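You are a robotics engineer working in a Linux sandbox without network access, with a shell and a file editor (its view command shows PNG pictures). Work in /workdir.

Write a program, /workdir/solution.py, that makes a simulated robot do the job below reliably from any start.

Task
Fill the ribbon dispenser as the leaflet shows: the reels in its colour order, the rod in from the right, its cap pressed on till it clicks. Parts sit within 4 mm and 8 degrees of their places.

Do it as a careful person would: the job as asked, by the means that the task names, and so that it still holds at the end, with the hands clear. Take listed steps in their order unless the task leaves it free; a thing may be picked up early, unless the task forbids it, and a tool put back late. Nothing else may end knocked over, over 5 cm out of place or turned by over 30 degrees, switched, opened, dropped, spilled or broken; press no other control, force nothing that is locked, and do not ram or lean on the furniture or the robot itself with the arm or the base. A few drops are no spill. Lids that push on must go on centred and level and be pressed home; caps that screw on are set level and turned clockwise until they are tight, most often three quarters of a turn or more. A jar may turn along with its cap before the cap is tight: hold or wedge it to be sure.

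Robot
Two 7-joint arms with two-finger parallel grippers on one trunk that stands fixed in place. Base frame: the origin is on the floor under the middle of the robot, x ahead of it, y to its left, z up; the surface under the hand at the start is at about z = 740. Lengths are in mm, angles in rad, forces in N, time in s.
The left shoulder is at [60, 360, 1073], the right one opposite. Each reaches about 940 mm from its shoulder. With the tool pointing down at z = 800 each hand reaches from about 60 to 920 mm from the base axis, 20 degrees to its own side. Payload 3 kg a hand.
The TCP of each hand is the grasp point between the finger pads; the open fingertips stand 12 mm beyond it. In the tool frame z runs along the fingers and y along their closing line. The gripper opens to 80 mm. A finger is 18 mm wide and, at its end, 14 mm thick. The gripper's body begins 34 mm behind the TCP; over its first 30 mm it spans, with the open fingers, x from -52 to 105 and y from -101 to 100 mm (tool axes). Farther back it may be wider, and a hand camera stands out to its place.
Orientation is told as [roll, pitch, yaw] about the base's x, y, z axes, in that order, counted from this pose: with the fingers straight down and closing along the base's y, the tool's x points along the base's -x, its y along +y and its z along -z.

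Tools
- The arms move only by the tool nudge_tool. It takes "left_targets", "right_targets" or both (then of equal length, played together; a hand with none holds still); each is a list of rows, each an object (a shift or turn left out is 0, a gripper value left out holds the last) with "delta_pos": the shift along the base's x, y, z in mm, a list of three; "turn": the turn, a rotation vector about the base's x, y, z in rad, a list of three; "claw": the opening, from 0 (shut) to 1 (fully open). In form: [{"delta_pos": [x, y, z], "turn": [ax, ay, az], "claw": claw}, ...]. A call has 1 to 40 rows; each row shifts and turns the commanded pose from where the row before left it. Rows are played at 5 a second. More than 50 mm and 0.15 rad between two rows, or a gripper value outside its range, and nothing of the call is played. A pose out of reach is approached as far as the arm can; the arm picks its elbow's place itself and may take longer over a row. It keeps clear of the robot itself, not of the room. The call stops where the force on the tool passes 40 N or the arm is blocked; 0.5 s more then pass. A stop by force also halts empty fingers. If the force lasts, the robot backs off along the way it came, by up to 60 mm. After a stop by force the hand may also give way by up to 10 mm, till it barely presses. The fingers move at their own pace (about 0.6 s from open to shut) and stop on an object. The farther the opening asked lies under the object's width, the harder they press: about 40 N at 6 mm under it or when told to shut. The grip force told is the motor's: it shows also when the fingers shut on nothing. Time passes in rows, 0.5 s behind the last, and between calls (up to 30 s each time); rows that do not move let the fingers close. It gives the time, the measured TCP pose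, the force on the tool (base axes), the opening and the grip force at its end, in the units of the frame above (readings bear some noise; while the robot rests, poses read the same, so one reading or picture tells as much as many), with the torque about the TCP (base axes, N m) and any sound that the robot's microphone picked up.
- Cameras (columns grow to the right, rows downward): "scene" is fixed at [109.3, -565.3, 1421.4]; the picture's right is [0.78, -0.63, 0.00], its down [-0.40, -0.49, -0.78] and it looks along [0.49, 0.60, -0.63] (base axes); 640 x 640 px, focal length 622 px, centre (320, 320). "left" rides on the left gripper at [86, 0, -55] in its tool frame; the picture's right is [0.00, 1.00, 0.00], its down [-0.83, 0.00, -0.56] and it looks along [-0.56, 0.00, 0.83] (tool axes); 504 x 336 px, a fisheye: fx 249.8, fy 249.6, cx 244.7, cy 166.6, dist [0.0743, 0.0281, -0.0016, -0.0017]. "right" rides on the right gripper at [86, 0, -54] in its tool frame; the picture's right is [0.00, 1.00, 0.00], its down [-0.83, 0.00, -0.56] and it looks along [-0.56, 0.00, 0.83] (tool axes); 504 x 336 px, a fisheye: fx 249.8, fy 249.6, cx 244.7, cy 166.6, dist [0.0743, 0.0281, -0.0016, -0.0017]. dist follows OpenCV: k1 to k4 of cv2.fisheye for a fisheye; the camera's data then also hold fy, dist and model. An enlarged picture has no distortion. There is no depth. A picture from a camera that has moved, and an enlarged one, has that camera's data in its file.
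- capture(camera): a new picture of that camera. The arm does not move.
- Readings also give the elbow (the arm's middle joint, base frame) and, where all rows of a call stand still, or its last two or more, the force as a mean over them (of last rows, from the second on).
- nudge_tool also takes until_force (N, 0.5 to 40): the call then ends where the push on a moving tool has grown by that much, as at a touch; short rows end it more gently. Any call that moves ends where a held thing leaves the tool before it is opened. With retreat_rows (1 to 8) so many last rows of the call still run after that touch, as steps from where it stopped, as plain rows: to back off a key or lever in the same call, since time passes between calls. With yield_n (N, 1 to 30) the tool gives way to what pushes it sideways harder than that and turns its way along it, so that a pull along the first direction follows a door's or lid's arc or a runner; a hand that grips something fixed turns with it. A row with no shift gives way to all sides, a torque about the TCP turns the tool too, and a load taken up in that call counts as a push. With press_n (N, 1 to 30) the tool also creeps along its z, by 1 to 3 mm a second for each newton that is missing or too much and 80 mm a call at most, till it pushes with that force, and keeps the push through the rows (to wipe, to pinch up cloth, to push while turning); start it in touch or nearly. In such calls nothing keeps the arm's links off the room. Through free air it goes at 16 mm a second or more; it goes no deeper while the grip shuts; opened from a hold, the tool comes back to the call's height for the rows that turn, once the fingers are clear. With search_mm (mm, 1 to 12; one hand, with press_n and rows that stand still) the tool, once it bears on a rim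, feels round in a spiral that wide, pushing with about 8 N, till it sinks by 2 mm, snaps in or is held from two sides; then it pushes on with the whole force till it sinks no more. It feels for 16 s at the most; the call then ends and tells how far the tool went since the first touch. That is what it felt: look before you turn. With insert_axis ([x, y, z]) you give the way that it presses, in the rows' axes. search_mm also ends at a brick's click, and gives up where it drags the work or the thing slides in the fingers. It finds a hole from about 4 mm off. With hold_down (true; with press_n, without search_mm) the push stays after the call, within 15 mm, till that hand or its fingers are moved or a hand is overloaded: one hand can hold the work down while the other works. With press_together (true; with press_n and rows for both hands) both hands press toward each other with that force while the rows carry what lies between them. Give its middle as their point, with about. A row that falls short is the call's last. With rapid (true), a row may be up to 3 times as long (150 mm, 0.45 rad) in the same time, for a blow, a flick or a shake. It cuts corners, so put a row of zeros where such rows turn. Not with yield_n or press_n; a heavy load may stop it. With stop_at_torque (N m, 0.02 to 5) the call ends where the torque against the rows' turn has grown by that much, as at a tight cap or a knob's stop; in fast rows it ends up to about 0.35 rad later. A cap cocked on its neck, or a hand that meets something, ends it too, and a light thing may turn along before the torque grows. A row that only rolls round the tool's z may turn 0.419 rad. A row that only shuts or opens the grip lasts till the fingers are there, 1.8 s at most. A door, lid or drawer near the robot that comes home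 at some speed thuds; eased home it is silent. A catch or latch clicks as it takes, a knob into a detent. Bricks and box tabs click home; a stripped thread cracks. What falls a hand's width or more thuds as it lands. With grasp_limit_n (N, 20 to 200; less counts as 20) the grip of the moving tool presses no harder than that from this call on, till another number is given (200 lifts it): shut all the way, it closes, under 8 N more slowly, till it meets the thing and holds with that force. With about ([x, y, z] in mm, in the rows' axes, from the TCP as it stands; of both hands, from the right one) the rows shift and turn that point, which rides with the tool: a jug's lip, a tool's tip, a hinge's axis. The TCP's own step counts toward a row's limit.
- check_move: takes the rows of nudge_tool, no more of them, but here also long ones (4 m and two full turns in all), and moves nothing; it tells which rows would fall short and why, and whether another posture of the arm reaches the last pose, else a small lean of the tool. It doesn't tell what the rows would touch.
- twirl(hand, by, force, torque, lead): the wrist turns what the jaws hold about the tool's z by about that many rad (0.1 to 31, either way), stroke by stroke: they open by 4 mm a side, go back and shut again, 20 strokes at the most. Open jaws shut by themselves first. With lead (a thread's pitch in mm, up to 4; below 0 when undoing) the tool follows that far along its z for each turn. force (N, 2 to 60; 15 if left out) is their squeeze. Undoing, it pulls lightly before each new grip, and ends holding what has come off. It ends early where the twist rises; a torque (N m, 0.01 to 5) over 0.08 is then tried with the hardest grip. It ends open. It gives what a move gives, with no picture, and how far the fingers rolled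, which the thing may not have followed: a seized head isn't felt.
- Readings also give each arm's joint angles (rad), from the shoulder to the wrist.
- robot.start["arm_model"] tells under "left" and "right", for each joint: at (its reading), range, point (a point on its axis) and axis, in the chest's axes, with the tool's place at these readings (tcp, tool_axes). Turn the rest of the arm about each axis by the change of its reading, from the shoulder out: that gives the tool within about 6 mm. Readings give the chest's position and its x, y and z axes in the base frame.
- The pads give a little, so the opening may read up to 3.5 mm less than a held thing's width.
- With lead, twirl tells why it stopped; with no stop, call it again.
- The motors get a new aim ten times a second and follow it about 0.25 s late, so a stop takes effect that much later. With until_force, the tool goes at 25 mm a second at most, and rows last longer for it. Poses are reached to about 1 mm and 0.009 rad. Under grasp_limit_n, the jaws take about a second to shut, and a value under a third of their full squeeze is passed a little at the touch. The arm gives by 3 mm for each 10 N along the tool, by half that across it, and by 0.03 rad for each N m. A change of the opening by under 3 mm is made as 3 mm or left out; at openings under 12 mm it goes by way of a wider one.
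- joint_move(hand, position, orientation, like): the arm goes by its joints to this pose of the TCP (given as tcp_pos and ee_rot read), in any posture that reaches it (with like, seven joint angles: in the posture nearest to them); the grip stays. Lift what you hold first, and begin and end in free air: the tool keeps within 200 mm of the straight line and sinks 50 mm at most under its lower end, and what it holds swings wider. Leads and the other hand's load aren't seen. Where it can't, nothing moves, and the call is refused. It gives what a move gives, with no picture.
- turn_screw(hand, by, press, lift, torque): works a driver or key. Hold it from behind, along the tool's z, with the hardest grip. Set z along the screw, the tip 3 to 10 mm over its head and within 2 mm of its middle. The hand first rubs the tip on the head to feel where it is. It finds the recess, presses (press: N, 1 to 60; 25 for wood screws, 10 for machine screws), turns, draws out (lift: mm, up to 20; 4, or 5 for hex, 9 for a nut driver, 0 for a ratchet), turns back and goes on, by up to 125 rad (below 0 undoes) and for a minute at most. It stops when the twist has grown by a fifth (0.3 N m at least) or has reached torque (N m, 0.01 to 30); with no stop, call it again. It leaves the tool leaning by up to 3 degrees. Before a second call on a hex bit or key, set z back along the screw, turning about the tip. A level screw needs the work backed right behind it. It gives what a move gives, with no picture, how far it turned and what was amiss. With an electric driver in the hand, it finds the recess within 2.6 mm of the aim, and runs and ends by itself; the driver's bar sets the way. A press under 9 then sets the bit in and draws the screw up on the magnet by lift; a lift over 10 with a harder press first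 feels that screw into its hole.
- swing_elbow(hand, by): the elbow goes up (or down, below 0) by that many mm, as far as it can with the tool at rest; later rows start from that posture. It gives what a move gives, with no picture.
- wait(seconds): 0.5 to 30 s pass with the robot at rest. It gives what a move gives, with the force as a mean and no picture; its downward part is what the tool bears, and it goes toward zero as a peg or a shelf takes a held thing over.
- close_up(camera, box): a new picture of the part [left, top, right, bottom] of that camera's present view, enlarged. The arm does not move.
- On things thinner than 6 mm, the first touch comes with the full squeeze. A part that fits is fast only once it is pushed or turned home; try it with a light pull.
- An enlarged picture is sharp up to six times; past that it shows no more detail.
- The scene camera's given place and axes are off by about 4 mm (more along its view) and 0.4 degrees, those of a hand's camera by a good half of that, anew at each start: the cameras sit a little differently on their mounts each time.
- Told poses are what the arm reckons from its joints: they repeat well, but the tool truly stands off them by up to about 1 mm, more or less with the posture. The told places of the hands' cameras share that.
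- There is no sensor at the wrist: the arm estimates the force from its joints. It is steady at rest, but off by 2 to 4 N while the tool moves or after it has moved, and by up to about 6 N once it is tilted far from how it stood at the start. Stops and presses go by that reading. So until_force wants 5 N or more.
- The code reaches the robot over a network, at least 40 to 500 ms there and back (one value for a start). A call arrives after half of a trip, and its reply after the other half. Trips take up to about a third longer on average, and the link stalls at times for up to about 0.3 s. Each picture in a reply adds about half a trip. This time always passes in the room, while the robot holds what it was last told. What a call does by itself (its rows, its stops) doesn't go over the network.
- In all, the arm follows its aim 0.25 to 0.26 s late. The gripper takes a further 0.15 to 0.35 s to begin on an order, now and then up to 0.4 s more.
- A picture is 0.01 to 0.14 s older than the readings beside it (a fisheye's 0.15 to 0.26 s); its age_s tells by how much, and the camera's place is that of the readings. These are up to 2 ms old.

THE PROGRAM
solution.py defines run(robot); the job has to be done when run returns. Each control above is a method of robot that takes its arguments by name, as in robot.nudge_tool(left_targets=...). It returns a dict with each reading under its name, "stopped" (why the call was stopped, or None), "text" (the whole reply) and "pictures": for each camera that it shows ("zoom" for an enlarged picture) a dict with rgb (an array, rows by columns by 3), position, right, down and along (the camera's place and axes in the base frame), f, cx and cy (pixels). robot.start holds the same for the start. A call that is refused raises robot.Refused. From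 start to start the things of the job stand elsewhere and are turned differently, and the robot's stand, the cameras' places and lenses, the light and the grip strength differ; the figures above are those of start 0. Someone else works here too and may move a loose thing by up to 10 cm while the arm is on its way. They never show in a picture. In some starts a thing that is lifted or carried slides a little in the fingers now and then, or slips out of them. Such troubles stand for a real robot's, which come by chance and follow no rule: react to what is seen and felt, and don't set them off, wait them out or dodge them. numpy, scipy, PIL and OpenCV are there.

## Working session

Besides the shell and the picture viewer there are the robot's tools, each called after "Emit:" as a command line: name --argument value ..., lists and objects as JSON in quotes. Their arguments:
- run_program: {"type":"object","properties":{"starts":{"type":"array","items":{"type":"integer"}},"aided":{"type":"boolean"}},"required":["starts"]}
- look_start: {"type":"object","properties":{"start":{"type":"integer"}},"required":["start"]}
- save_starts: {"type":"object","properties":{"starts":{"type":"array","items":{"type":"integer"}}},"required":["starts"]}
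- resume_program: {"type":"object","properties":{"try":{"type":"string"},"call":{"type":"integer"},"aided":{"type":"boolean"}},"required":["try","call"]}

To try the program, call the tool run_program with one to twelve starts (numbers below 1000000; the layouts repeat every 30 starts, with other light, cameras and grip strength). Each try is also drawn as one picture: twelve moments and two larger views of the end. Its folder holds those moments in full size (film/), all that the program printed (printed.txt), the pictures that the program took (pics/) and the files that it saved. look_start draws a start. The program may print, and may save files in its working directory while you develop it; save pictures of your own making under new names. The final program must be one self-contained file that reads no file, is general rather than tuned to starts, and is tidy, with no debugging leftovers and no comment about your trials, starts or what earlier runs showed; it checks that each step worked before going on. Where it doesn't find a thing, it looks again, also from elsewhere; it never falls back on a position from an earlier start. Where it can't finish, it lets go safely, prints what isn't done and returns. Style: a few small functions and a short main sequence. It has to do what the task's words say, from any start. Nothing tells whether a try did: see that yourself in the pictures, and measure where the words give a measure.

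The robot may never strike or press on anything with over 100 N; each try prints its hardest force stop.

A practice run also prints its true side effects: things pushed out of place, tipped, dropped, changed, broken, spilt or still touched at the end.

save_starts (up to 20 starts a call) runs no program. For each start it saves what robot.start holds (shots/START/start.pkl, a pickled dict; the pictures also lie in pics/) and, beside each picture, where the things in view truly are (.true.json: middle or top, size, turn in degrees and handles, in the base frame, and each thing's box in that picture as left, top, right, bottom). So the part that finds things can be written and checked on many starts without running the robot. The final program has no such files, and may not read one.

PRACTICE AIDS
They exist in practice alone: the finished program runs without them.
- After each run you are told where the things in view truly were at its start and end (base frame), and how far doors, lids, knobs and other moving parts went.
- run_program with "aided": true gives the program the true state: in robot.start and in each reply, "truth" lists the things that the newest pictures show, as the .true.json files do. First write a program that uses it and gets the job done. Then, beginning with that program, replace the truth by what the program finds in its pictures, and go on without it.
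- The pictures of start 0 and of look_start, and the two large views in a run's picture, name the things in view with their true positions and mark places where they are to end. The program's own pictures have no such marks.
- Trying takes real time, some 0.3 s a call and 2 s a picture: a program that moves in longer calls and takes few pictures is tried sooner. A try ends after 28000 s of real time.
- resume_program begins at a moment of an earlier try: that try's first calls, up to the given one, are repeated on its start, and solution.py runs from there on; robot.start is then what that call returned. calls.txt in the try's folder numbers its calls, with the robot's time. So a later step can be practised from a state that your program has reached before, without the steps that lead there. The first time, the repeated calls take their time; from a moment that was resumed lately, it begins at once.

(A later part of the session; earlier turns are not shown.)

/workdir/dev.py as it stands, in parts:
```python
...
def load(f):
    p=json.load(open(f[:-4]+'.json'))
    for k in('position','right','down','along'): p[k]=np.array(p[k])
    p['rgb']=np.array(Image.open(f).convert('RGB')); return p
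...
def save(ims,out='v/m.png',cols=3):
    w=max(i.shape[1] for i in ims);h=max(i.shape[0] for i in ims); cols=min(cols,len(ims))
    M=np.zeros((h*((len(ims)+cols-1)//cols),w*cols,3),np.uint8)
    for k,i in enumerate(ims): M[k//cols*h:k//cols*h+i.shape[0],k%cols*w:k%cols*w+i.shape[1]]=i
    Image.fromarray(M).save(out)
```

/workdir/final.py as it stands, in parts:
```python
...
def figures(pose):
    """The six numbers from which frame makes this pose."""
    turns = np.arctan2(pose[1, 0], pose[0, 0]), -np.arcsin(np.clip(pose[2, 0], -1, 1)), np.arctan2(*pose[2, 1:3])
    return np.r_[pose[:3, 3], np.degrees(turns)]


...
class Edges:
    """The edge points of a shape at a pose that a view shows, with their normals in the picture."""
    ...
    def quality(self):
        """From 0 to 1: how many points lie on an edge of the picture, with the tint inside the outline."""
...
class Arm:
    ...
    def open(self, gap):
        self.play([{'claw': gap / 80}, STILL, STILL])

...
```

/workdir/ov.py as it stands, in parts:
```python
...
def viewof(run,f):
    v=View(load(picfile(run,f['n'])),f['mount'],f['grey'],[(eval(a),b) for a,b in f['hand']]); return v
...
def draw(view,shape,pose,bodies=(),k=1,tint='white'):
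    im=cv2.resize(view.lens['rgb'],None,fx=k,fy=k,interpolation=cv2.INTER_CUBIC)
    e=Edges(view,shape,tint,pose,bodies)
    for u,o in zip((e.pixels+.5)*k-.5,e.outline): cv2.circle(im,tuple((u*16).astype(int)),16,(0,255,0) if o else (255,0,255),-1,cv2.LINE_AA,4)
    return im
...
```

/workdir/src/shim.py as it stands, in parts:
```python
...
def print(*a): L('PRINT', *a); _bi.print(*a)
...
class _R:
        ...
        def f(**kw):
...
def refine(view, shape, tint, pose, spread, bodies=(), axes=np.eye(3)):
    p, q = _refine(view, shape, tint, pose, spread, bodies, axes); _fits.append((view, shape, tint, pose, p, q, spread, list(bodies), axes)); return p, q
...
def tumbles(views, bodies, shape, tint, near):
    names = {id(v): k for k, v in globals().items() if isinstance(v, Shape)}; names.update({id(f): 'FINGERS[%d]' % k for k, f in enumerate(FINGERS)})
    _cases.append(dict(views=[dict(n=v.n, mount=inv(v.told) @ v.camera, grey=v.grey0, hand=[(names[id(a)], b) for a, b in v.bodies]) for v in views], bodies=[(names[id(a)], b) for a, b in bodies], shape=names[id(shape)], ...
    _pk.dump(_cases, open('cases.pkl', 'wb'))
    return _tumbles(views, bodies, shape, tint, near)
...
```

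Emit:
run_program --starts '[14,16,17,18,19,20]' --aided true

```text
start 14: the program ran to its end; ended at 984 s after 561 calls; force stops 0; side effects: none; picture: runs/018_start14/film.png
truly, at the start (base frame, mm): divider middle [385.0, 355.0, 771.0], turned -90.0 degrees; divider middle [385.0, 313.0, 771.0], turned -90.0 degrees; divider middle [385.0, 271.0, 771.0], turned -90.0 degrees; divider middle [385.0, 229.0, 771.0], turned -90.0 degrees; ribbon reel middle [585.0, -195.0, 758.0], turned -90.0 degrees; ribbon reel middle [580.0, 228.0, 758.0], turned 8.0 degrees; ribbon reel middle [470.0, 423.0, 758.0], turned 140.0 degrees; ribbon reel middle [557.0, -53.0, 758.0], turned 87.0 degrees; ribbon reel middle [604.0, 419.0, 758.0], turned -115.0 degrees; wooden rod middle [385.0, -123.0, 764.0], turned -86.0 degrees; end cap middle [364.0, 87.0, 757.0], turned -166.0 degrees; ribbon dispenser middle [510.0, 75.0, 775.0], turned -90.0 degrees; ribbon dispenser leaflet middle [776.0, 15.0, 873.0], turned -97.0 degrees; ribbon dispenser board middle [470.0, 75.0, 752.0], turned -90.0 degrees
truly, at the end (base frame, mm): divider middle [512.0, 83.0, 777.0], turned -90.0 degrees; divider middle [513.0, 56.0, 777.0], turned -90.0 degrees; divider middle [394.0, 254.0, 761.0], turned -90.0 degrees; divider middle [512.0, 110.0, 777.0], turned -90.0 degrees; ribbon reel middle [587.0, -200.0, 758.0], turned -90.0 degrees; ribbon reel middle [580.0, 223.0, 758.0], turned 8.0 degrees; ribbon reel middle [470.0, 417.0, 758.0], turned 140.0 degrees; ribbon reel middle [558.0, -58.0, 758.0], turned 88.0 degrees; ribbon reel middle [604.0, 414.0, 758.0], turned -115.0 degrees; wooden rod middle [386.0, -129.0, 764.0], turned -84.0 degrees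; end cap middle [365.0, 81.0, 757.0], turned -166.0 degrees; ribbon dispenser leaflet middle [776.0, 15.0, 873.0], turned -97.0 degrees; jute twine middle [980.0, -355.0, 777.0], turned 90.0 degrees
Mishap: the divider slipped from the fingers
Mishap: the fingers missed the divider
Mishap: the fingers missed the divider
Mishap: the fingers missed the divider
Mishap: the divider slipped from the fingers
Mishap: the divider has moved

start 16: the program ran to its end; ended at 100 s after 60 calls; force stops 0; side effects: none; picture: runs/018_start16/film.png
truly, at the start (base frame, mm): divider middle [585.0, 205.0, 771.0], turned -90.0 degrees; divider middle [585.0, 163.0, 771.0], turned -90.0 degrees; divider middle [585.0, 121.0, 771.0], turned -90.0 degrees; divider middle [585.0, 79.0, 771.0], turned -90.0 degrees; ribbon reel middle [785.0, -345.0, 758.0], turned -90.0 degrees; ribbon reel middle [802.0, 72.0, 758.0], turned -172.0 degrees; ribbon reel middle [703.0, 203.0, 758.0], turned 151.0 degrees; ribbon reel middle [738.0, -227.0, 758.0], turned -154.0 degrees; ribbon reel middle [827.0, 207.0, 756.0], turned 38.0 degrees; wooden rod middle [585.0, -273.0, 764.0], turned -85.0 degrees; end cap middle [603.0, -121.0, 757.0], turned 4.0 degrees; ribbon dispenser middle [710.0, -75.0, 775.0], turned -90.0 degrees; ribbon dispenser board middle [670.0, -75.0, 752.0], turned -90.0 degrees
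truly, at the end (base frame, mm): divider middle [585.0, 205.0, 771.0], turned -90.0 degrees; divider middle [585.0, 163.0, 771.0], turned -90.0 degrees; divider middle [585.0, 121.0, 771.0], turned -90.0 degrees; divider middle [585.0, 79.0, 771.0], turned -90.0 degrees; ribbon reel middle [785.0, -345.0, 758.0], turned -90.0 degrees; ribbon reel middle [802.0, 72.0, 758.0], turned -172.0 degrees; ribbon reel middle [703.0, 203.0, 758.0], turned 151.0 degrees; ribbon reel middle [738.0, -227.0, 758.0], turned -154.0 degrees; ribbon reel middle [827.0, 207.0, 756.0], turned 38.0 degrees; wooden rod middle [585.0, -273.0, 764.0], turned -85.0 degrees; end cap middle [603.0, -121.0, 757.0], turned 4.0 degrees
Mishap: the dispenser is not where it was seen
Mishap: the dispenser is not where it was seen
Mishap: the dispenser is not where it was seen
Not done: everything

start 17: the program ran to its end; ended at 279 s after 151 calls; force stops 0; side effects: none; picture: runs/018_start17/film.png
truly, at the start (base frame, mm): divider middle [485.0, 255.0, 771.0], turned -90.0 degrees; divider middle [485.0, 213.0, 771.0], turned -90.0 degrees; divider middle [485.0, 171.0, 771.0], turned -90.0 degrees; divider middle [485.0, 129.0, 771.0], turned -90.0 degrees; ribbon reel middle [645.0, -291.0, 758.0], turned -141.0 degrees; ribbon reel middle [642.0, 141.0, 758.0], turned 123.0 degrees; ribbon reel middle [585.0, 235.0, 758.0], turned -90.0 degrees; ribbon reel middle [654.0, -153.0, 758.0], turned -75.0 degrees; ribbon reel middle [719.0, 272.0, 758.0], turned -93.0 degrees; wooden rod middle [485.0, -223.0, 764.0], turned -86.0 degrees; end cap middle [475.0, 68.0, 757.0], turned 71.0 degrees; ribbon dispenser middle [610.0, -25.0, 775.0], turned -90.0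 degrees; ribbon dispenser leaflet middle [863.0, -55.0, 873.0], turned -86.0 degrees; ribbon dispenser board middle [570.0, -25.0, 752.0], turned -90.0 degrees
truly, at the end (base frame, mm): divider middle [538.0, -1.0, 750.0], turned 180.0 degrees; divider middle [485.0, 213.0, 771.0], turned -90.0 degrees; divider middle [485.0, 171.0, 771.0], turned -90.0 degrees; divider middle [485.0, 129.0, 771.0], turned -90.0 degrees; ribbon reel middle [645.0, -291.0, 758.0], turned -141.0 degrees; ribbon reel middle [642.0, 141.0, 758.0], turned 123.0 degrees; ribbon reel middle [585.0, 235.0, 758.0], turned -90.0 degrees; ribbon reel middle [654.0, -153.0, 758.0], turned -75.0 degrees; ribbon reel middle [719.0, 272.0, 758.0], turned -93.0 degrees; wooden rod middle [485.0, -223.0, 764.0], turned -86.0 degrees; end cap middle [475.0, 68.0, 757.0], turned 71.0 degrees
Mishap: the divider slipped from the fingers
Mishap: there is no way to take the divider
Mishap: there is no way to take the divider
Mishap: there is no way to take the divider
Mishap: there is no way to take the divider
Mishap: there is no way to take the divider
Not done: divider, divider, divider, divider, red reel, yellow reel, green reel, blue reel, pink reel, rod, cap

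start 18: the program ran to its end; ended at 421 s after 254 calls; force stops 0; side effects: none; picture: runs/018_start18/film.png
truly, at the start (base frame, mm): divider middle [385.0, 255.0, 771.0], turned -90.0 degrees; divider middle [385.0, 213.0, 771.0], turned -90.0 degrees; divider middle [385.0, 171.0, 771.0], turned -90.0 degrees; divider middle [385.0, 129.0, 771.0], turned -90.0 degrees; ribbon reel middle [572.0, -277.0, 758.0], turned -84.0 degrees; ribbon reel middle [579.0, 128.0, 758.0], turned 101.0 degrees; ribbon reel middle [485.0, 235.0, 758.0], turned -90.0 degrees; ribbon reel middle [537.0, -156.0, 758.0], turned -39.0 degrees; ribbon reel middle [600.0, 322.0, 758.0], turned -28.0 degrees; wooden rod middle [385.0, -223.0, 764.0], turned -86.0 degrees; end cap middle [397.0, 92.0, 757.0], turned 119.0 degrees; ribbon dispenser middle [510.0, -25.0, 775.0], turned -90.0 degrees; ribbon dispenser board middle [470.0, -25.0, 752.0], turned -90.0 degrees; ribbon dispenser leaflet middle [746.0, -13.0, 873.0], turned -92.0 degrees
truly, at the end (base frame, mm): divider middle [385.0, 255.0, 771.0], turned -90.0 degrees; divider middle [385.0, 213.0, 771.0], turned -90.0 degrees; divider middle [501.0, 103.0, 771.0], turned -90.0 degrees; divider middle [486.0, 99.0, 771.0], turned -90.0 degrees; ribbon reel middle [572.0, -277.0, 758.0], turned -84.0 degrees; ribbon reel middle [579.0, 128.0, 758.0], turned 101.0 degrees; ribbon reel middle [485.0, 235.0, 758.0], turned -90.0 degrees; ribbon reel middle [537.0, -156.0, 758.0], turned -40.0 degrees; ribbon reel middle [600.0, 322.0, 758.0], turned -28.0 degrees; wooden rod middle [385.0, -223.0, 764.0], turned -85.0 degrees; end cap middle [397.0, 92.0, 757.0], turned 119.0 degrees
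Mishap: the divider slipped from the fingers
Mishap: the fingers missed the divider
Mishap: the divider does not go in
Mishap: the fingers missed the divider
Mishap: the fingers missed the divider
Mishap: the fingers missed the divider
Not done: divider, divider, divider, divider, red reel, yellow reel, green reel, blue reel, pink reel, rod, cap

start 19: the program ran to its end; ended at 646 s after 398 calls; force stops 0; side effects: ribbons divider0 on the floor; picture: runs/018_start19/film.png
truly, at the start (base frame, mm): divider middle [535.0, 305.0, 771.0], turned -90.0 degrees; divider middle [535.0, 263.0, 771.0], turned -90.0 degrees; divider middle [535.0, 221.0, 771.0], turned -90.0 degrees; divider middle [535.0, 179.0, 771.0], turned -90.0 degrees; ribbon reel middle [735.0, -245.0, 758.0], turned -90.0 degrees; ribbon reel middle [711.0, 232.0, 758.0], turned -108.0 degrees; ribbon reel middle [595.0, 379.0, 757.0], turned -103.0 degrees; ribbon reel middle [697.0, -123.0, 758.0], turned 47.0 degrees; ribbon reel middle [706.0, 367.0, 758.0], turned -85.0 degrees; wooden rod middle [535.0, -173.0, 764.0], turned -87.0 degrees; end cap middle [548.0, 94.0, 757.0], turned -131.0 degrees; ribbon dispenser board middle [620.0, 25.0, 752.0], turned -90.0 degrees; ribbon dispenser middle [660.0, 25.0, 775.0], turned -90.0 degrees
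truly, at the end (base frame, mm): divider middle [395.0, 65.0, 24.0], turned -90.0 degrees; divider middle [535.0, 263.0, 771.0], turned -90.0 degrees; divider middle [535.0, 221.0, 771.0], turned -90.0 degrees; divider middle [535.0, 179.0, 771.0], turned -90.0 degrees; ribbon reel middle [735.0, -245.0, 758.0], turned -90.0 degrees; ribbon reel middle [711.0, 232.0, 758.0], turned -108.0 degrees; ribbon reel middle [595.0, 379.0, 757.0], turned -103.0 degrees; ribbon reel middle [697.0, -123.0, 758.0], turned 47.0 degrees; ribbon reel middle [706.0, 367.0, 758.0], turned -85.0 degrees; wooden rod middle [535.0, -173.0, 764.0], turned -86.0 degrees; end cap middle [548.0, 94.0, 757.0], turned -132.0 degrees; ribbon dispenser middle [660.0, 25.0, 775.0], turned -90.0 degrees; ribbon dispenser leaflet middle [913.0, 58.0, 873.0], turned -97.0 degrees; ribbon dispenser board middle [620.0, 25.0, 752.0], turned -90.0 degrees
Mishap: the divider slipped from the fingers

start 20: the program ran to its end; ended at 395 s after 227 calls; force stops 0; side effects: none; picture: runs/018_start20/film.png
truly, at the start (base frame, mm): divider middle [535.0, 205.0, 771.0], turned -90.0 degrees; divider middle [535.0, 163.0, 771.0], turned -90.0 degrees; divider middle [535.0, 121.0, 771.0], turned -90.0 degrees; divider middle [535.0, 79.0, 771.0], turned -90.0 degrees; ribbon reel middle [735.0, -345.0, 758.0], turned -90.0 degrees; ribbon reel middle [752.0, 93.0, 758.0], turned 127.0 degrees; ribbon reel middle [615.0, 204.0, 758.0], turned 6.0 degrees; ribbon reel middle [731.0, -222.0, 758.0], turned 84.0 degrees; ribbon reel middle [776.0, 211.0, 757.0], turned 93.0 degrees; wooden rod middle [535.0, -273.0, 764.0], turned -85.0 degrees; end cap middle [499.0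, -96.0, 757.0], turned -25.0 degrees; ribbon dispenser middle [660.0, -75.0, 775.0], turned -90.0 degrees; ribbon dispenser board middle [620.0, -75.0, 752.0], turned -90.0 degrees
truly, at the end (base frame, mm): divider middle [661.0, -34.0, 777.0], turned -90.0 degrees; divider middle [569.0, 121.0, 759.0], turned 0.0 degrees; divider middle [661.0, -62.0, 777.0], turned -90.0 degrees; divider middle [535.0, 80.0, 771.0], turned -90.0 degrees; ribbon reel middle [735.0, -345.0, 758.0], turned -90.0 degrees; ribbon reel middle [752.0, 93.0, 758.0], turned 127.0 degrees; ribbon reel middle [615.0, 204.0, 758.0], turned 6.0 degrees; ribbon reel middle [731.0, -222.0, 758.0], turned 84.0 degrees; ribbon reel middle [776.0, 211.0, 757.0], turned 93.0 degrees; wooden rod middle [535.0, -273.0, 764.0], turned -85.0 degrees; end cap middle [499.0, -96.0, 757.0], turned -25.0 degrees
Mishap: the divider slipped from the fingers
Mishap: there is no way to take the divider
Mishap: there is no way to take the divider
Mishap: there is no way to take the divider
Mishap: there is no way to take the divider
Mishap: there is no way to take the divider
Not done: divider, divider, red reel, yellow reel, green reel, blue reel, pink reel, rod, cap
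```

```bash
cd /workdir && F() { grep -v "MISHAP\|  aim\|locate disp\|dispenser white q 0.[89]" | cut -c1-${1:-175} | sed 's/ cpu[0-9]*//'; }; echo == 16; head -22 runs/018_start16/log.txt | cut -c1-220; echo == 17; grep -A12 -m1 INJECT runs/018_start17/log.txt | F; echo == 20; grep -A12 -m1 INJECT runs/018_start20/log.txt | F;  echo == 19; grep -A5 -m1 INJECT runs/018_start19/log.txt | F
```

```text
== 16
[6 t7 cpu1] mat [[525.0, -420.0], [820.0, -420.0], [820.0, 270.0], [525.0, 270.0]]
[6 t7 cpu1] locate dispenser
[6 t7 cpu1] search pic 5 dispenser white q 0.76 0.77 0.45 0.44 at [714.4 -77.8 750.8   0.3  -0.   -0. ] moved 11.3 err [ 4.4 -2.8  2.8] (y-90.0 t0)
[8 t13 cpu1] untwist right [0.218, -0.499, 0.232, 2.747, 0.056, 0.724, 0.393] [-0.105, -0.192, 0.021, 2.428, 0.003, 0.906, -0.084] None
[11 t18 cpu1] watch left ok pic 11 dispenser white q 0.80 0.80 0.80 0.80 at [713.5 -75.6 748.6   0.2  -0.1  -0. ] moved 17.7 err [ 3.5 -0.5  0.6] (y-90.0 t0)
[13 t22 cpu1] untwist right [-0.105, -0.192, 0.019, 2.428, 0.003, 0.906, -0.086] [-0.171, -0.157, -0.073, 2.388, -0.014, 0.909, -0.234] None
[19 t31 cpu1] fit pic 17 dispenser white q 0.85 at [713.5 -75.6 748.    0.   -0.6  -0.3] moved 1.3 err [ 3.2 -0.5  0. ] (y-90.0 t0)
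[20 t31 cpu2] calibrate pic 20 dispenser white q 0.92 at [713.4 -73.2 747.2   0.2  -0.1   0.1] moved 2.4 err [ 3.4  1.8 -0.8] (y-90.0 t0)
[20 t31 cpu2] MISHAP in calibrate the dispenser is not where it was seen
[20 t31 cpu2] PRINT Mishap: the dispenser is not where it was seen
[26 t41 cpu2] mat [[525.0, -420.0], [820.0, -420.0], [820.0, 270.0], [525.0, 270.0]]
[26 t41 cpu2] locate dispenser
[28 t46 cpu2] untwist right [0.157, -0.501, 0.297, 2.742, 0.105, 0.73, 0.354] [-0.117, -0.155, -0.126, 2.388, -0.021, 0.909, -0.232] None
[31 t52 cpu2] watch left ok pic 31 dispenser white q 0.80 at [713.4 -75.5 748.7   0.2  -0.1  -0. ] moved 0.2 err [ 3.4 -0.5  0.7] (y-90.0 t0)
[37 t61 cpu2] fit pic 35 dispenser white q 0.83 at [713.2 -75.4 748.4   0.1  -0.6  -0.3] moved 1.0 err [ 3.  -0.3  0.4] (y-90.0 t0)
[38 t61 cpu2] calibrate pic 38 dispenser white q 0.92 at [713.2 -72.9 747.4   0.2  -0.1  -0. ] moved 2.7 err [ 3.1  2.1 -0.6] (y-90.0 t0)
[38 t61 cpu2] MISHAP in calibrate the dispenser is not where it was seen
[38 t61 cpu2] PRINT Mishap: the dispenser is not where it was seen
[44 t72 cpu2] mat [[525.0, -425.0], [820.0, -425.0], [820.0, 270.0], [525.0, 270.0]]
[44 t72 cpu2] locate dispenser
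[46 t77 cpu2] untwist right [0.154, -0.503, 0.298, 2.744, 0.099, 0.726, 0.36] [-0.119, -0.157, -0.126, 2.389, -0.021, 0.908, -0.229] None
[49 t82 cpu2] watch left ok pic 49 dispenser white q 0.79 at [713.3 -75.5 748.4   0.2  -0.1  -0. ] moved 0.3 err [ 3.3 -0.4  0.4] (y-90.0 t0)
== 17
[121 t214] INJECT divider row 10 of 15 hand in box frame [-70.5  41.  108.5] []
[122 t219] PRINT Mishap: the divider slipped from the fingers
[122 t219] locate divider
[128 t230] untwist left [-0.949, 0.199, 1.517, 2.311, 0.223, 0.51, -0.956] [-0.091, -0.201, 0.052, 2.436, 0.016, 0.902, -0.049] None
[143 t251] FALLEN True [ -72.6   23.5    2.8 -179.8   -0.3  -90.4] err [0.4 0.2 1.3] (y180.0 t90)
[143 t251] PRINT Mishap: there is no way to take the divider
[143 t251] locate divider
[144 t251] watch left ok pic 144 divider wood q 0.95 at [ 538.5   -0.8  751.5 -179.8   -0.1  -90.3] moved 0.3 err [0.5 0.2 1.5] (y180.0 t90)
== 20
[178 t294] INJECT divider row 5 of 15 hand in box frame [-91.3  80.1 110. ] []
[179 t298] PRINT Mishap: the divider slipped from the fingers
[179 t298] locate divider
[185 t309] untwist left [-0.794, 0.459, 1.374, 2.192, -0.26, 0.552, -0.627] [0.023, -0.194, 0.045, 2.428, 0.016, 0.908, 0.054] None
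[200 t329] FALLEN False [-90.8  81.6  89.7  -0.2  -0.1  -0.2] err [ 34.9 -74.3  66.8] (y-90.0 t0)
[201 t329] search pic 201 divider wood q 0.43 0.46 0.45 0.41 at [570.3 131.6 751.3 137.3  -4.1  90.2] moved 4.5 err [ 1.3 10.6 -7.7] (y0.0 t97)
[204 t355] watch left FAIL pic 204 divider wood q 0.17 0.43 0.39 0.36 at [452.   22.9 726.9 -90.1   0.2  92.4] moved 16.2 err [-83.  -57.1 -44.1] (y-90.0 t0)
[207 t360] watch left FAIL pic 207 divider wood q 0.17 0.56 0.53 0.52 at [459.4  49.5 762.   89.7   0.3  -1.6] moved 2.8 err [-75.6 -30.5  -9. ] (y-90.0 t0)
[210 t364] watch left FAIL pic 210 divider wood q 0.16 0.47 0.37 0.36 at [454.2 203.5 764.5 -89.7   1.5   0.5] moved 7.0 err [-114.8   82.5    5.5] (y0.0 t97)
[213 t368] watch left FAIL pic 213 divider wood q 0.25 0.51 0.50 0.49 at [459.8 174.3 764.9  89.8   0.   -3. ] moved 1.8 err [-75.2  94.3  -6.1] (y-90.0 t0)
[216 t373] search pic 216 divider wood q 0.36 0.58 0.56 0.55 at [572.5 123.6 752.3 146.9  -3.6  93.7] moved 5.7 err [ 3.5  2.6 -6.7] (y0.0 t97)
== 19
[117 t187] INJECT divider row 1 of 9 hand in box frame [-23.4  42.1 109.9] []
[118 t191] nudge_tool ['left_targets'] heard: thud ('left', [636.5, 66.3, 857.8], [0.0, 0.6, -0.2], 0.0)
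[118 t191] PRINT Mishap: the divider slipped from the fingers
[118 t191] locate divider
```

```bash
cd /workdir && F() { grep -v "MISHAP\|  aim\|locate disp\|dispenser white q 0.[89]" | cut -c1-${1:-175} | sed 's/ cpu[0-9]*//'; }; echo == 18; grep -A90 -m1 INJECT runs/018_start18/log.txt | F | head -50
```

```text
== 18
[116 t185] INJECT divider row 3 of 12 hand in box frame [-92.1 102.2 108.2] []
[117 t189] PRINT Mishap: the divider slipped from the fingers
[117 t189] locate divider
[125 t201] untwist left [-0.098, -0.478, 0.684, 2.667, 0.939, 0.74, -1.414] [-0.023, -0.197, -0.005, 2.431, 0.002, 0.906, -0.031] None
[140 t223] FALLEN False [-92.6 103.5  89.3   0.1  -0.1   0.4] err [ 19.8 -53.6  54.7] (y-90.0 t4)
[141 t223] search pic 141 divider wood q 0.49 0.44 0.41 0.41 at [408.6 136.5 771.8  29.5   1.1  -1.4] moved 2.3 err [ 10.6   5.5 -11.2] (y-90.0 t4)
[143 t247] untwist left [2.405, 0.756, -1.702, 2.248, 0.36, 1.215, 1.742] [-0.002, -0.195, -0.023, 2.429, -0.007, 0.909, -0.016] None
[146 t251] watch left FAIL pic 146 divider wood q 0.16 0.58 0.45 0.43 at [388.  129.9 771.2   0.   -1.   11.5] moved 17.6 err [ 3.   1.9 -0.8] (y-90.0 t4)
[149 t255] watch left FAIL pic 149 divider wood q 0.10 0.49 0.42 0.40 at [403.3 125.8 773.9   2.2   1.9   5.6] moved 4.4 err [ 5.3 -5.2 -9.1] (y-90.0 t4)
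[150 t255] watch left FAIL pic 150 divider wood q 0.10 0.67 0.60 0.32 at [399.6 129.7 782.3  -0.1   0.1   4.6] moved 11.6 err [ 1.6 -1.3 -0.7] (y-90.0 t4)
[153 t260] watch left FAIL pic 153 divider wood q 0.21 0.62 0.37 0.36 at [395.2 127.2 760.7   0.8  -6.8   8.5] moved 14.2 err [ 10.2  -0.8 -11.3] (y-90.0 t4)
[156 t264] watch left ok pic 156 divider wood q 0.10 0.91 0.66 0.32 at [398.5 130.4 784.8  -0.2   0.    4.2] moved 14.1 err [ 0.5 -0.6  1.8] (y-90.0 t4)
[157 t264] PLAN divider left hand [398.6 130.4 804.3  -0.2  15.    0. ] to [510.4  15.1 797.4   0.   15.    0. ] final w 4
[160 t270] watch left ok pic 160 divider wood q 0.80 at [398.6 128.8 784.8  -0.6   0.    0.5] moved 2.0 err [ 0.6 -2.2  1.8] (y-90.0 t4)
[162 t275]   feel left 0.0 [ 0.2 -0.3  0.2] F [ 1.5  0.7 -0.1]
[165 t284] PRINT Mishap: the fingers missed the divider
[165 t284] locate divider
[166 t284] watch left ok pic 166 divider wood q 0.91 at [398.4 130.5 784.8  -0.3  -0.1   3.3] moved 3.0 err [ 0.4 -0.5  1.8] (y-90.0 t3)
[167 t284] PLAN divider left hand [398.3 130.5 804.3  -0.3  14.9   0. ] to [510.4  15.1 797.4   0.   15.    0. ] final w 4
[170 t287] watch left ok pic 170 divider wood q 0.86 at [397.9 130.4 785.6  -0.3   0.7   3.3] moved 1.5 err [-0.1 -0.6  2.6] (y-90.0 t3)
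[175 t296]   feel left 0.0 [-0.2  0.2  0. ] F [ 0.6  0.8 -1.3]
[177 t303] took divider gap 6.9 [398.  130.5 805.2  -0.2  15.8   0.1]
[181 t308] hold pic 181 divider wood q 0.92 at [510.6  16.4 837.6   0.1  -0.7   2.5] moved 2.4 err [ 0.6 -0.6  1.6] (y-90.0 t3)
[181 t308]   grip [-0.3 -0.4 20.1 -0.7 15.9 -2.6] gap 6.9
[186 t317] nudge_tool ['left_targets'] stopped in row 15 (left hand): the force on the tool changed by as much as was asked; the commanded pose now l ('left', [511.2, 14
[186 t317]   feel left 19.3 [ 1.  -0.3 19.3] F [0.5 0.7 0.4]
[189 t319] hold pic 189 divider wood q 0.90 at [509.5  14.7 838.8  -0.5   2.1   0.1] moved 1.3 err [ 0.5 -1.3  1.8] (y-91.0 t2)
[189 t319]   grip [-0.5 -0.3 20.  -0.2 13.8 -2.7] gap 6.9
[194 t328] nudge_tool ['left_targets'] stopped in row 14 (left hand): the force on the tool changed by as much as was asked; the commanded pose now l ('left', [511.1, 14
[194 t328]   feel left 18.0 [ 0.7 -0.6 17.9] F [ 1.1  0.  -0.8]
[197 t330] hold pic 197 divider wood q 0.88 at [509.7  15.2 838.2  -0.5   1.1  -0.7] moved 1.0 err [-0.3 -0.8  1.2] (y-90.0 t1)
[197 t330]   grip [-0.9 -0.2 20.1 -0.2 12.3 -2.3] gap 6.9
[202 t339] nudge_tool ['left_targets'] stopped in row 15 (left hand): the force on the tool changed by as much as was asked; the commanded pose now l ('left', [512.1, 14
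[202 t339]   feel left 18.3 [ 1.3 -0.3 18.3] F [-0.3  1.2  0.2]
[202 t339] PRINT Mishap: the divider does not go in
[204 t342] hold pic 204 divider wood q 0.81 at [498.2 100.9 793.7  -0.8   0.   -0.3] moved 2.1 err [-0.8 -1.1  3.7] (y-91.0 t1)
[204 t342]   grip [-0.2 -0.6 18.1  0.1 12.4 -1.9] gap 6.9
[206 t345] nudge_tool ['left_targets'] stopped in row 6 (left hand): the force on the tool changed by as much as was asked; the commanded pose now li ('left', [500.2, 98
[206 t345]   feel left 20.6 [ 0.4 -0.5 20.6] F [ 0.7  0.5 -0.1]
[206 t345] release [500.2  98.9 805.3  -0.6  12.6  -1.8] F [ 0.7  0.5 -0.1]
[208 t348] locate divider
[209 t348] watch left ok pic 209 divider wood q 0.88 at [500.7  99.6 772.7  -0.7  -0.1  -0. ] moved 1.4 err [-0.3 -1.4  1.7] (y-91.0 t0)
[210 t348] PLAN divider left hand [500.7  99.6 792.2  -0.7  -0.1  -0. ] to [511.7  15.2 797.4  -0.6  -0.    0. ] final w 4
[213 t352] watch left ok pic 213 divider wood q 0.90 at [500.5  99.2 773.2  -0.7  -0.2  -0.4] moved 0.6 err [-0.5 -1.8  2.2] (y-91.0 t0)
[215 t356]   feel left 0.0 [0.2 0.4 0.2] F [ 1.4 -0.8 -0.9]
[220 t368] PRINT Mishap: the fingers missed the divider
[220 t368] locate divider
[221 t368] watch left ok pic 221 divider wood q 0.92 at [500.7  99.8 772.8  -0.5  -0.2   0. ] moved 0.9 err [-0.3 -1.2  1.8] (y-91.0 t0)
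[222 t368] PLAN divider left hand [500.6  99.8 792.3  -0.5  -0.2   0. ] to [511.7  15.2 797.4  -0.6  -0.    0. ] final w 4
[225 t372] watch left ok pic 225 divider wood q 0.91 at [500.7  99.7 772.8  -0.6  -0.2   0. ] moved 0.1 err [-0.3 -1.3  1.8] (y-91.0 t0)
```

```bash
cd /workdir && F() { grep -v "MISHAP\|  aim\|locate d\|dispenser white q 0.[89]\|untwist" | cut -c1-${1:-165} | sed 's/ cpu[0-9]*//'; }; echo == 14; grep -A200 -m1 INJECT runs/018_start14/log.txt | F | grep -v "watch left FAIL" | head -42
cat > t20.py <<'E'
"""t20.py RUN... : redo find_fallen offline"""
import sys,time
from ov import *
def cases(run):
    for c in pickle.load(open(f'/workdir/runs/{run}/cases.pkl','rb')):
        yield c,[viewof(run,v) for v in c['views']],[(eval(a),b) for a,b in c['bodies']]
if __name__=='__main__':
    ims=[]
    for arg in sys.argv[1:]:
        run,k=arg.split(':'); c,views,bodies=list(cases(run))[int(k)]; shape=eval(c['shape']); tint=c['tint']
        t=time.time(); P=tumbles(views,bodies,shape,tint,c['near']); print(arg,len(views),'views, t %.1f'%(time.time()-t))
        fits=[]
        for pose in P:
            p0=pose
            for view, width in zip(2 * views, np.geomspace(2, .5, 2 * len(views))):
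                pose = refine(view, shape, tint, pose, width * np.array((1, 1, 1, 2, 2, 2)), bodies)[0]
            q=[Edges(view, shape, tint, pose, bodies).quality() for view in views]; fits.append((np.median(q),pose))
            print('  ',figures(p0),figures(pose),np.array(q))
        best=max(fits,key=lambda f:f[0])[1]
        ims+=[draw(v,shape,best,bodies,tint=tint) for v in views[:3]]
    save(ims,'/workdir/v/m.png',3)
E
python t20.py 018_start18:0 018_start20:0 018_start14:0
```

```text
== 14
[118 t193] INJECT divider row 3 of 12 hand in box frame [-92.4 102.2 108.9] []
[119 t196] PRINT Mishap: the divider slipped from the fingers
[141 t231] FALLEN False [-92.6 103.5  88.8  -0.    0.2  -0.1] err [ 32.4 -50.2  65.2] (y-90.0 t5)
[142 t231] search pic 142 divider wood q 0.33 0.38 0.36 0.36 at [315.2 195.5 767.8 -90.4   0.4   2.7] moved 4.5 err [-69.8 -32.5  -4.2] (y-90.0 t5)
[145 t252] watch right FAIL pic 145 divider wood q 0.12 0.42 0.41 0.40 at [301.6 187.8 729.4 -89.9   0.1  95.3] moved 14.8 err [-83.4 -40.2 -42.6] (y-90.0 t5)
[148 t257] watch right FAIL pic 148 divider wood q 0.16 0.50 0.48 0.47 at [309.  210.2 761.3  89.8   0.6  -2.2] moved 2.5 err [-76.  -17.8 -10.7] (y-90.0 t5)
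[149 t257] watch right FAIL pic 149 divider wood q 0.14 0.48 0.45 0.45 at [308.9 198.2 762.   89.9   0.6  -2.1] moved 1.9 err [-76.1 -29.8 -10. ] (y-90.0 t5)
[152 t262] watch right FAIL pic 152 divider wood q 0.11 0.42 0.40 0.33 at [301.9 160.  728.6 -90.1  -0.5  94.6] moved 15.5 err [-83.1 -68.  -43.4] (y-90.0 t5)
[155 t266] watch right FAIL pic 155 divider wood q 0.20 0.48 0.45 0.44 at [291.3 155.5 753.8 -90.8  -1.   83.3] moved 14.9 err [-93.7 -72.5 -18.2] (y-90.0 t5)
[158 t270] search pic 158 divider wood q 0.55 0.60 0.58 0.54 at [395.4 227.2 770.2  10.6   0.5   3.2] moved 2.1 err [ 0.4 -8.8 -0.8] (y-91.0 t15)
[161 t277] watch right FAIL pic 161 divider wood q 0.49 0.65 0.48 0.37 at [384.4 228.2 772.8   0.1  -0.2   4.7] moved 7.8 err [-0.6  0.2  0.8] (y-90.0 t5)
[166 t290] watch right FAIL pic 166 divider wood q 0.36 0.34 0.26 0.22 at [393.5 226.6 772.2   9.3   4.4   1.5] moved 3.6 err [ 8.5 -1.4  0.2] (y-90.0 t5)
[167 t290] watch right FAIL pic 167 divider wood q 0.00 0.23 0.22 0.21 at [411.7 227.  768.2   3.9  -0.5  -2.8] moved 6.2 err [16.7 -9.  -2.8] (y-91.0 t15)
[172 t300] watch left ok pic 172 divider wood q 0.68 0.73 0.56 0.37 at [384.6 227.3 772.8   0.    0.4   4.8] moved 5.6 err [-0.4 -0.7  0.8] (y-90.0 t5)
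[173 t300] PLAN divider left hand [384.7 227.3 792.3  -0.   15.4   0. ] to [509.9 115.6 797.4   0.   15.    0. ] final w 4
[176 t305] watch left ok pic 176 divider wood q 0.75 0.74 0.43 0.34 at [384.2 226.9 773.    0.    0.4   4.8] moved 2.3 err [-0.8 -1.1  1. ] (y-90.0 t5)
[181 t314]   feel left 0.0 [-0.2  0.2 -1.2] F [0.4 1.  0.2]
[187 t328] PRINT Mishap: the fingers missed the divider
[188 t328] watch left ok pic 188 divider wood q 0.78 at [384.7 225.  772.5   0.1  -0.    0.1] moved 4.0 err [-0.3 -1.   1.5] (y-90.0 t0)
[189 t328] PLAN divider left hand [384.7 225.  792.    0.1  15.    0. ] to [509.9 115.6 797.4   0.   15.    0. ] final w 4
[192 t332] watch left ok pic 192 divider wood q 0.78 at [384.8 224.8 772.3   0.2   0.    0.2] moved 0.4 err [-0.2 -1.2  1.3] (y-90.0 t0)
[197 t340]   feel left 0.0 [-0.3  0.1  0.2] F [ 0.3 -0.9  1.6]
[200 t350] PRINT Mishap: the fingers missed the divider
[201 t350] watch left ok pic 201 divider wood q 0.96 at [384.8 223.3 773.    0.2  -0.    0. ] moved 1.6 err [-0.2 -0.7  2. ] (y-90.0 t0)
[202 t350] PLAN divider left hand [384.8 223.3 792.5   0.2  15.    0. ] to [509.9 115.6 797.4   0.   15.    0. ] final w 4
[205 t354] watch left ok pic 205 divider wood q 0.92 at [384.8 223.4 772.7   0.2   0.    0.1] moved 0.4 err [-0.2 -0.6  1.7] (y-90.0 t0)
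[210 t363]   feel left 0.0 [-0.5  0.1 -0.8] F [0.3 1.1 1. ]
[216 t376] PRINT Mishap: the fingers missed the divider
[217 t376] watch left ok pic 217 divider wood q 0.95 at [384.9 221.7 773.3   0.2  -0.2  -0.5] moved 1.9 err [-0.1 -0.3  2.3] (y-90.0 t0)
[218 t376] PLAN divider left hand [384.8 226.6 776.5 -89.7  30.    0.2] to [455.7 222.4 774.8 -29.7  30.    0.2] regrasp w 64
[221 t384] watch left ok pic 221 divider wood q 0.92 at [ 385.4  222.1  772.7 -179.8   -0.    -0.1] moved 0.8 err [0.4 0.1 1.7] (y-90.0 t0)
[226 t393]   feel left 0.0 [-0.4  0.4 -0.5] F [-0.1 -0.1 -0.3]
[229 t397] took divider gap 63.3 [385.5 226.8 775.9 -89.4  30.1   0.1]
[231 t402] hold pic 231 divider wood q 0.90 at [ 459.3  219.8  791.8 -119.8    0.4   -0. ] moved 0.5 err [-0.7 -0.2  0.8] (y-30.0 t0)
[231 t402]   grip [-0.4 -4.6  3.5 90.3 30.   0.1] gap 63.3
[233 t407] nudge_tool ['left_targets'] stopped in row 14 (left hand): the force on the tool changed by as much as was asked; the commanded pose now l ('left', 
[233 t407]   feel left 5.9 [ 0.1 -0.4  5.9] F [ 0.  -0.2 -1.4]
[233 t407] release [456.3 222.2 776.  -29.3  30.    0.5] F [ 0.  -0.2 -1.4]
[236 t410] watch left ok pic 236 divider wood q 0.94 at [ 460.2  219.6  772.8 -119.9    0.    -0.1] moved 1.2 err [-0.8 -0.4  1.8] (y-30.0 t0)
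[237 t410] PLAN divider left hand [460.2 219.6 792.3  60.1  -0.    0. ] to [509.9 115.6 797.4   0.   -0.    0. ] final w 4
[240 t418] watch left ok pic 240 divider wood q 0.94 at [460.6 219.1 772.6  60.1  -0.1   0. ] moved 0.6 err [-0.4 -0.9  1.6] (y-30.0 t0)
[242 t422]   feel left 0.0 [ 0.2 -0.3  0.7] F [0.7 0.4 1.2]
018_start18:0 6 views, t 17.6
   [320.74  -9.8  778.9  -14.3  -77.7   93.43] [325.87 -13.81 780.29   3.83 -69.01  77.18] [0.27 0.17 0.   0.   0.   0.  ]
   [ 321.56   -7.32  780.5  -163.48   78.16  -67.73] [325.17 -10.07 782.72 169.24  76.44 -97.21] [0.24 0.52 0.   0.   0.   0.  ]
   [313.04 160.55 782.14 136.66 -85.64 -52.33] [314.79 161.1  782.07 175.64 -81.01 -86.22] [0.   0.   0.   0.   0.3  0.32]
   [310.28 163.17 778.97 172.01 -88.99  97.14] [ 310.21  163.68  779.48 -176.16  -86.66   85.45] [0.   0.   0.   0.   0.28 0.34]
   [312.6  155.21 770.97  89.25   0.55  -9.24] [317.21 151.96 770.28  89.71  -0.39  -2.99] [0.23 0.   0.   0.   0.23 0.37]
   [311.63 161.39 782.77 -45.46  83.14  44.29] [314.58 161.7  781.73 -24.4   79.76  64.34] [0.   0.   0.   0.   0.29 0.32]
018_start20:0 6 views, t 15.7
   [ 471.3   -79.84  781.1  -167.17   78.14  -70.84] [ 476.13  -80.17  781.68 -178.06   70.45  -85.62] [0.14 0.17 0.   0.   0.   0.2 ]
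   [463.31 -70.69 770.85  90.56   0.42  -0.47] [465.4  -68.64 767.96  91.7    7.24  -2.77] [0.38 0.34 0.   0.   0.   0.15]
   [466.02 -70.29 774.23  90.73   4.27   0.8 ] [467.02 -70.48 772.18  91.77   9.28  -1.33] [0.37 0.38 0.   0.   0.   0.14]
   [464.55  90.29 807.04 -83.35 -85.16 163.48] [ 463.19   92.68  808.39 -103.72  -79.14  177.71] [0.2  0.   0.   0.   0.27 0.24]
   [462.55  82.78 816.59 -92.61  -2.27   0.91] [461.69  80.66 815.65 -89.6   -0.66   1.76] [0.23 0.   0.   0.   0.19 0.31]
   [463.97  83.39 772.5  -92.52   2.24   6.4 ] [460.92  79.34 776.76 -93.33   3.3    6.95] [0.32 0.   0.   0.   0.29 0.3 ]
018_start14:0 5 views, t 15.0
   [312.01 254.19 770.75  88.66  -0.68  -7.86] [314.45 253.35 770.3   88.8   -2.8   -7.24] [0.   0.   0.   0.31 0.28]
   [312.6  264.51 778.5   12.93 -88.86  76.71] [310.81 264.33 779.11  14.16 -89.16  72.75] [0.   0.   0.   0.24 0.29]
   [ 311.28   92.71  781.56 -135.96  -87.6    53.17] [313.36  93.74 779.8  175.52 -81.75  95.85] [0.29 0.   0.   0.   0.19]
   [311.24 263.78 807.43 149.3  -89.34 -67.41] [312.05 264.25 808.76 -42.85 -86.71 128.74] [0.   0.   0.   0.26 0.35]
   [ 310.65  254.24  818.1    91.98    1.07 -174.76] [ 313.02  255.22  817.94   90.57    0.01 -176.93] [0.   0.   0.   0.2  0.39]
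   [ 317.64  264.54  780.79 -176.12   80.05   79.46] [318.02 263.35 781.76 161.62  78.59  65.  ] [0.   0.   0.   0.28 0.23]
```

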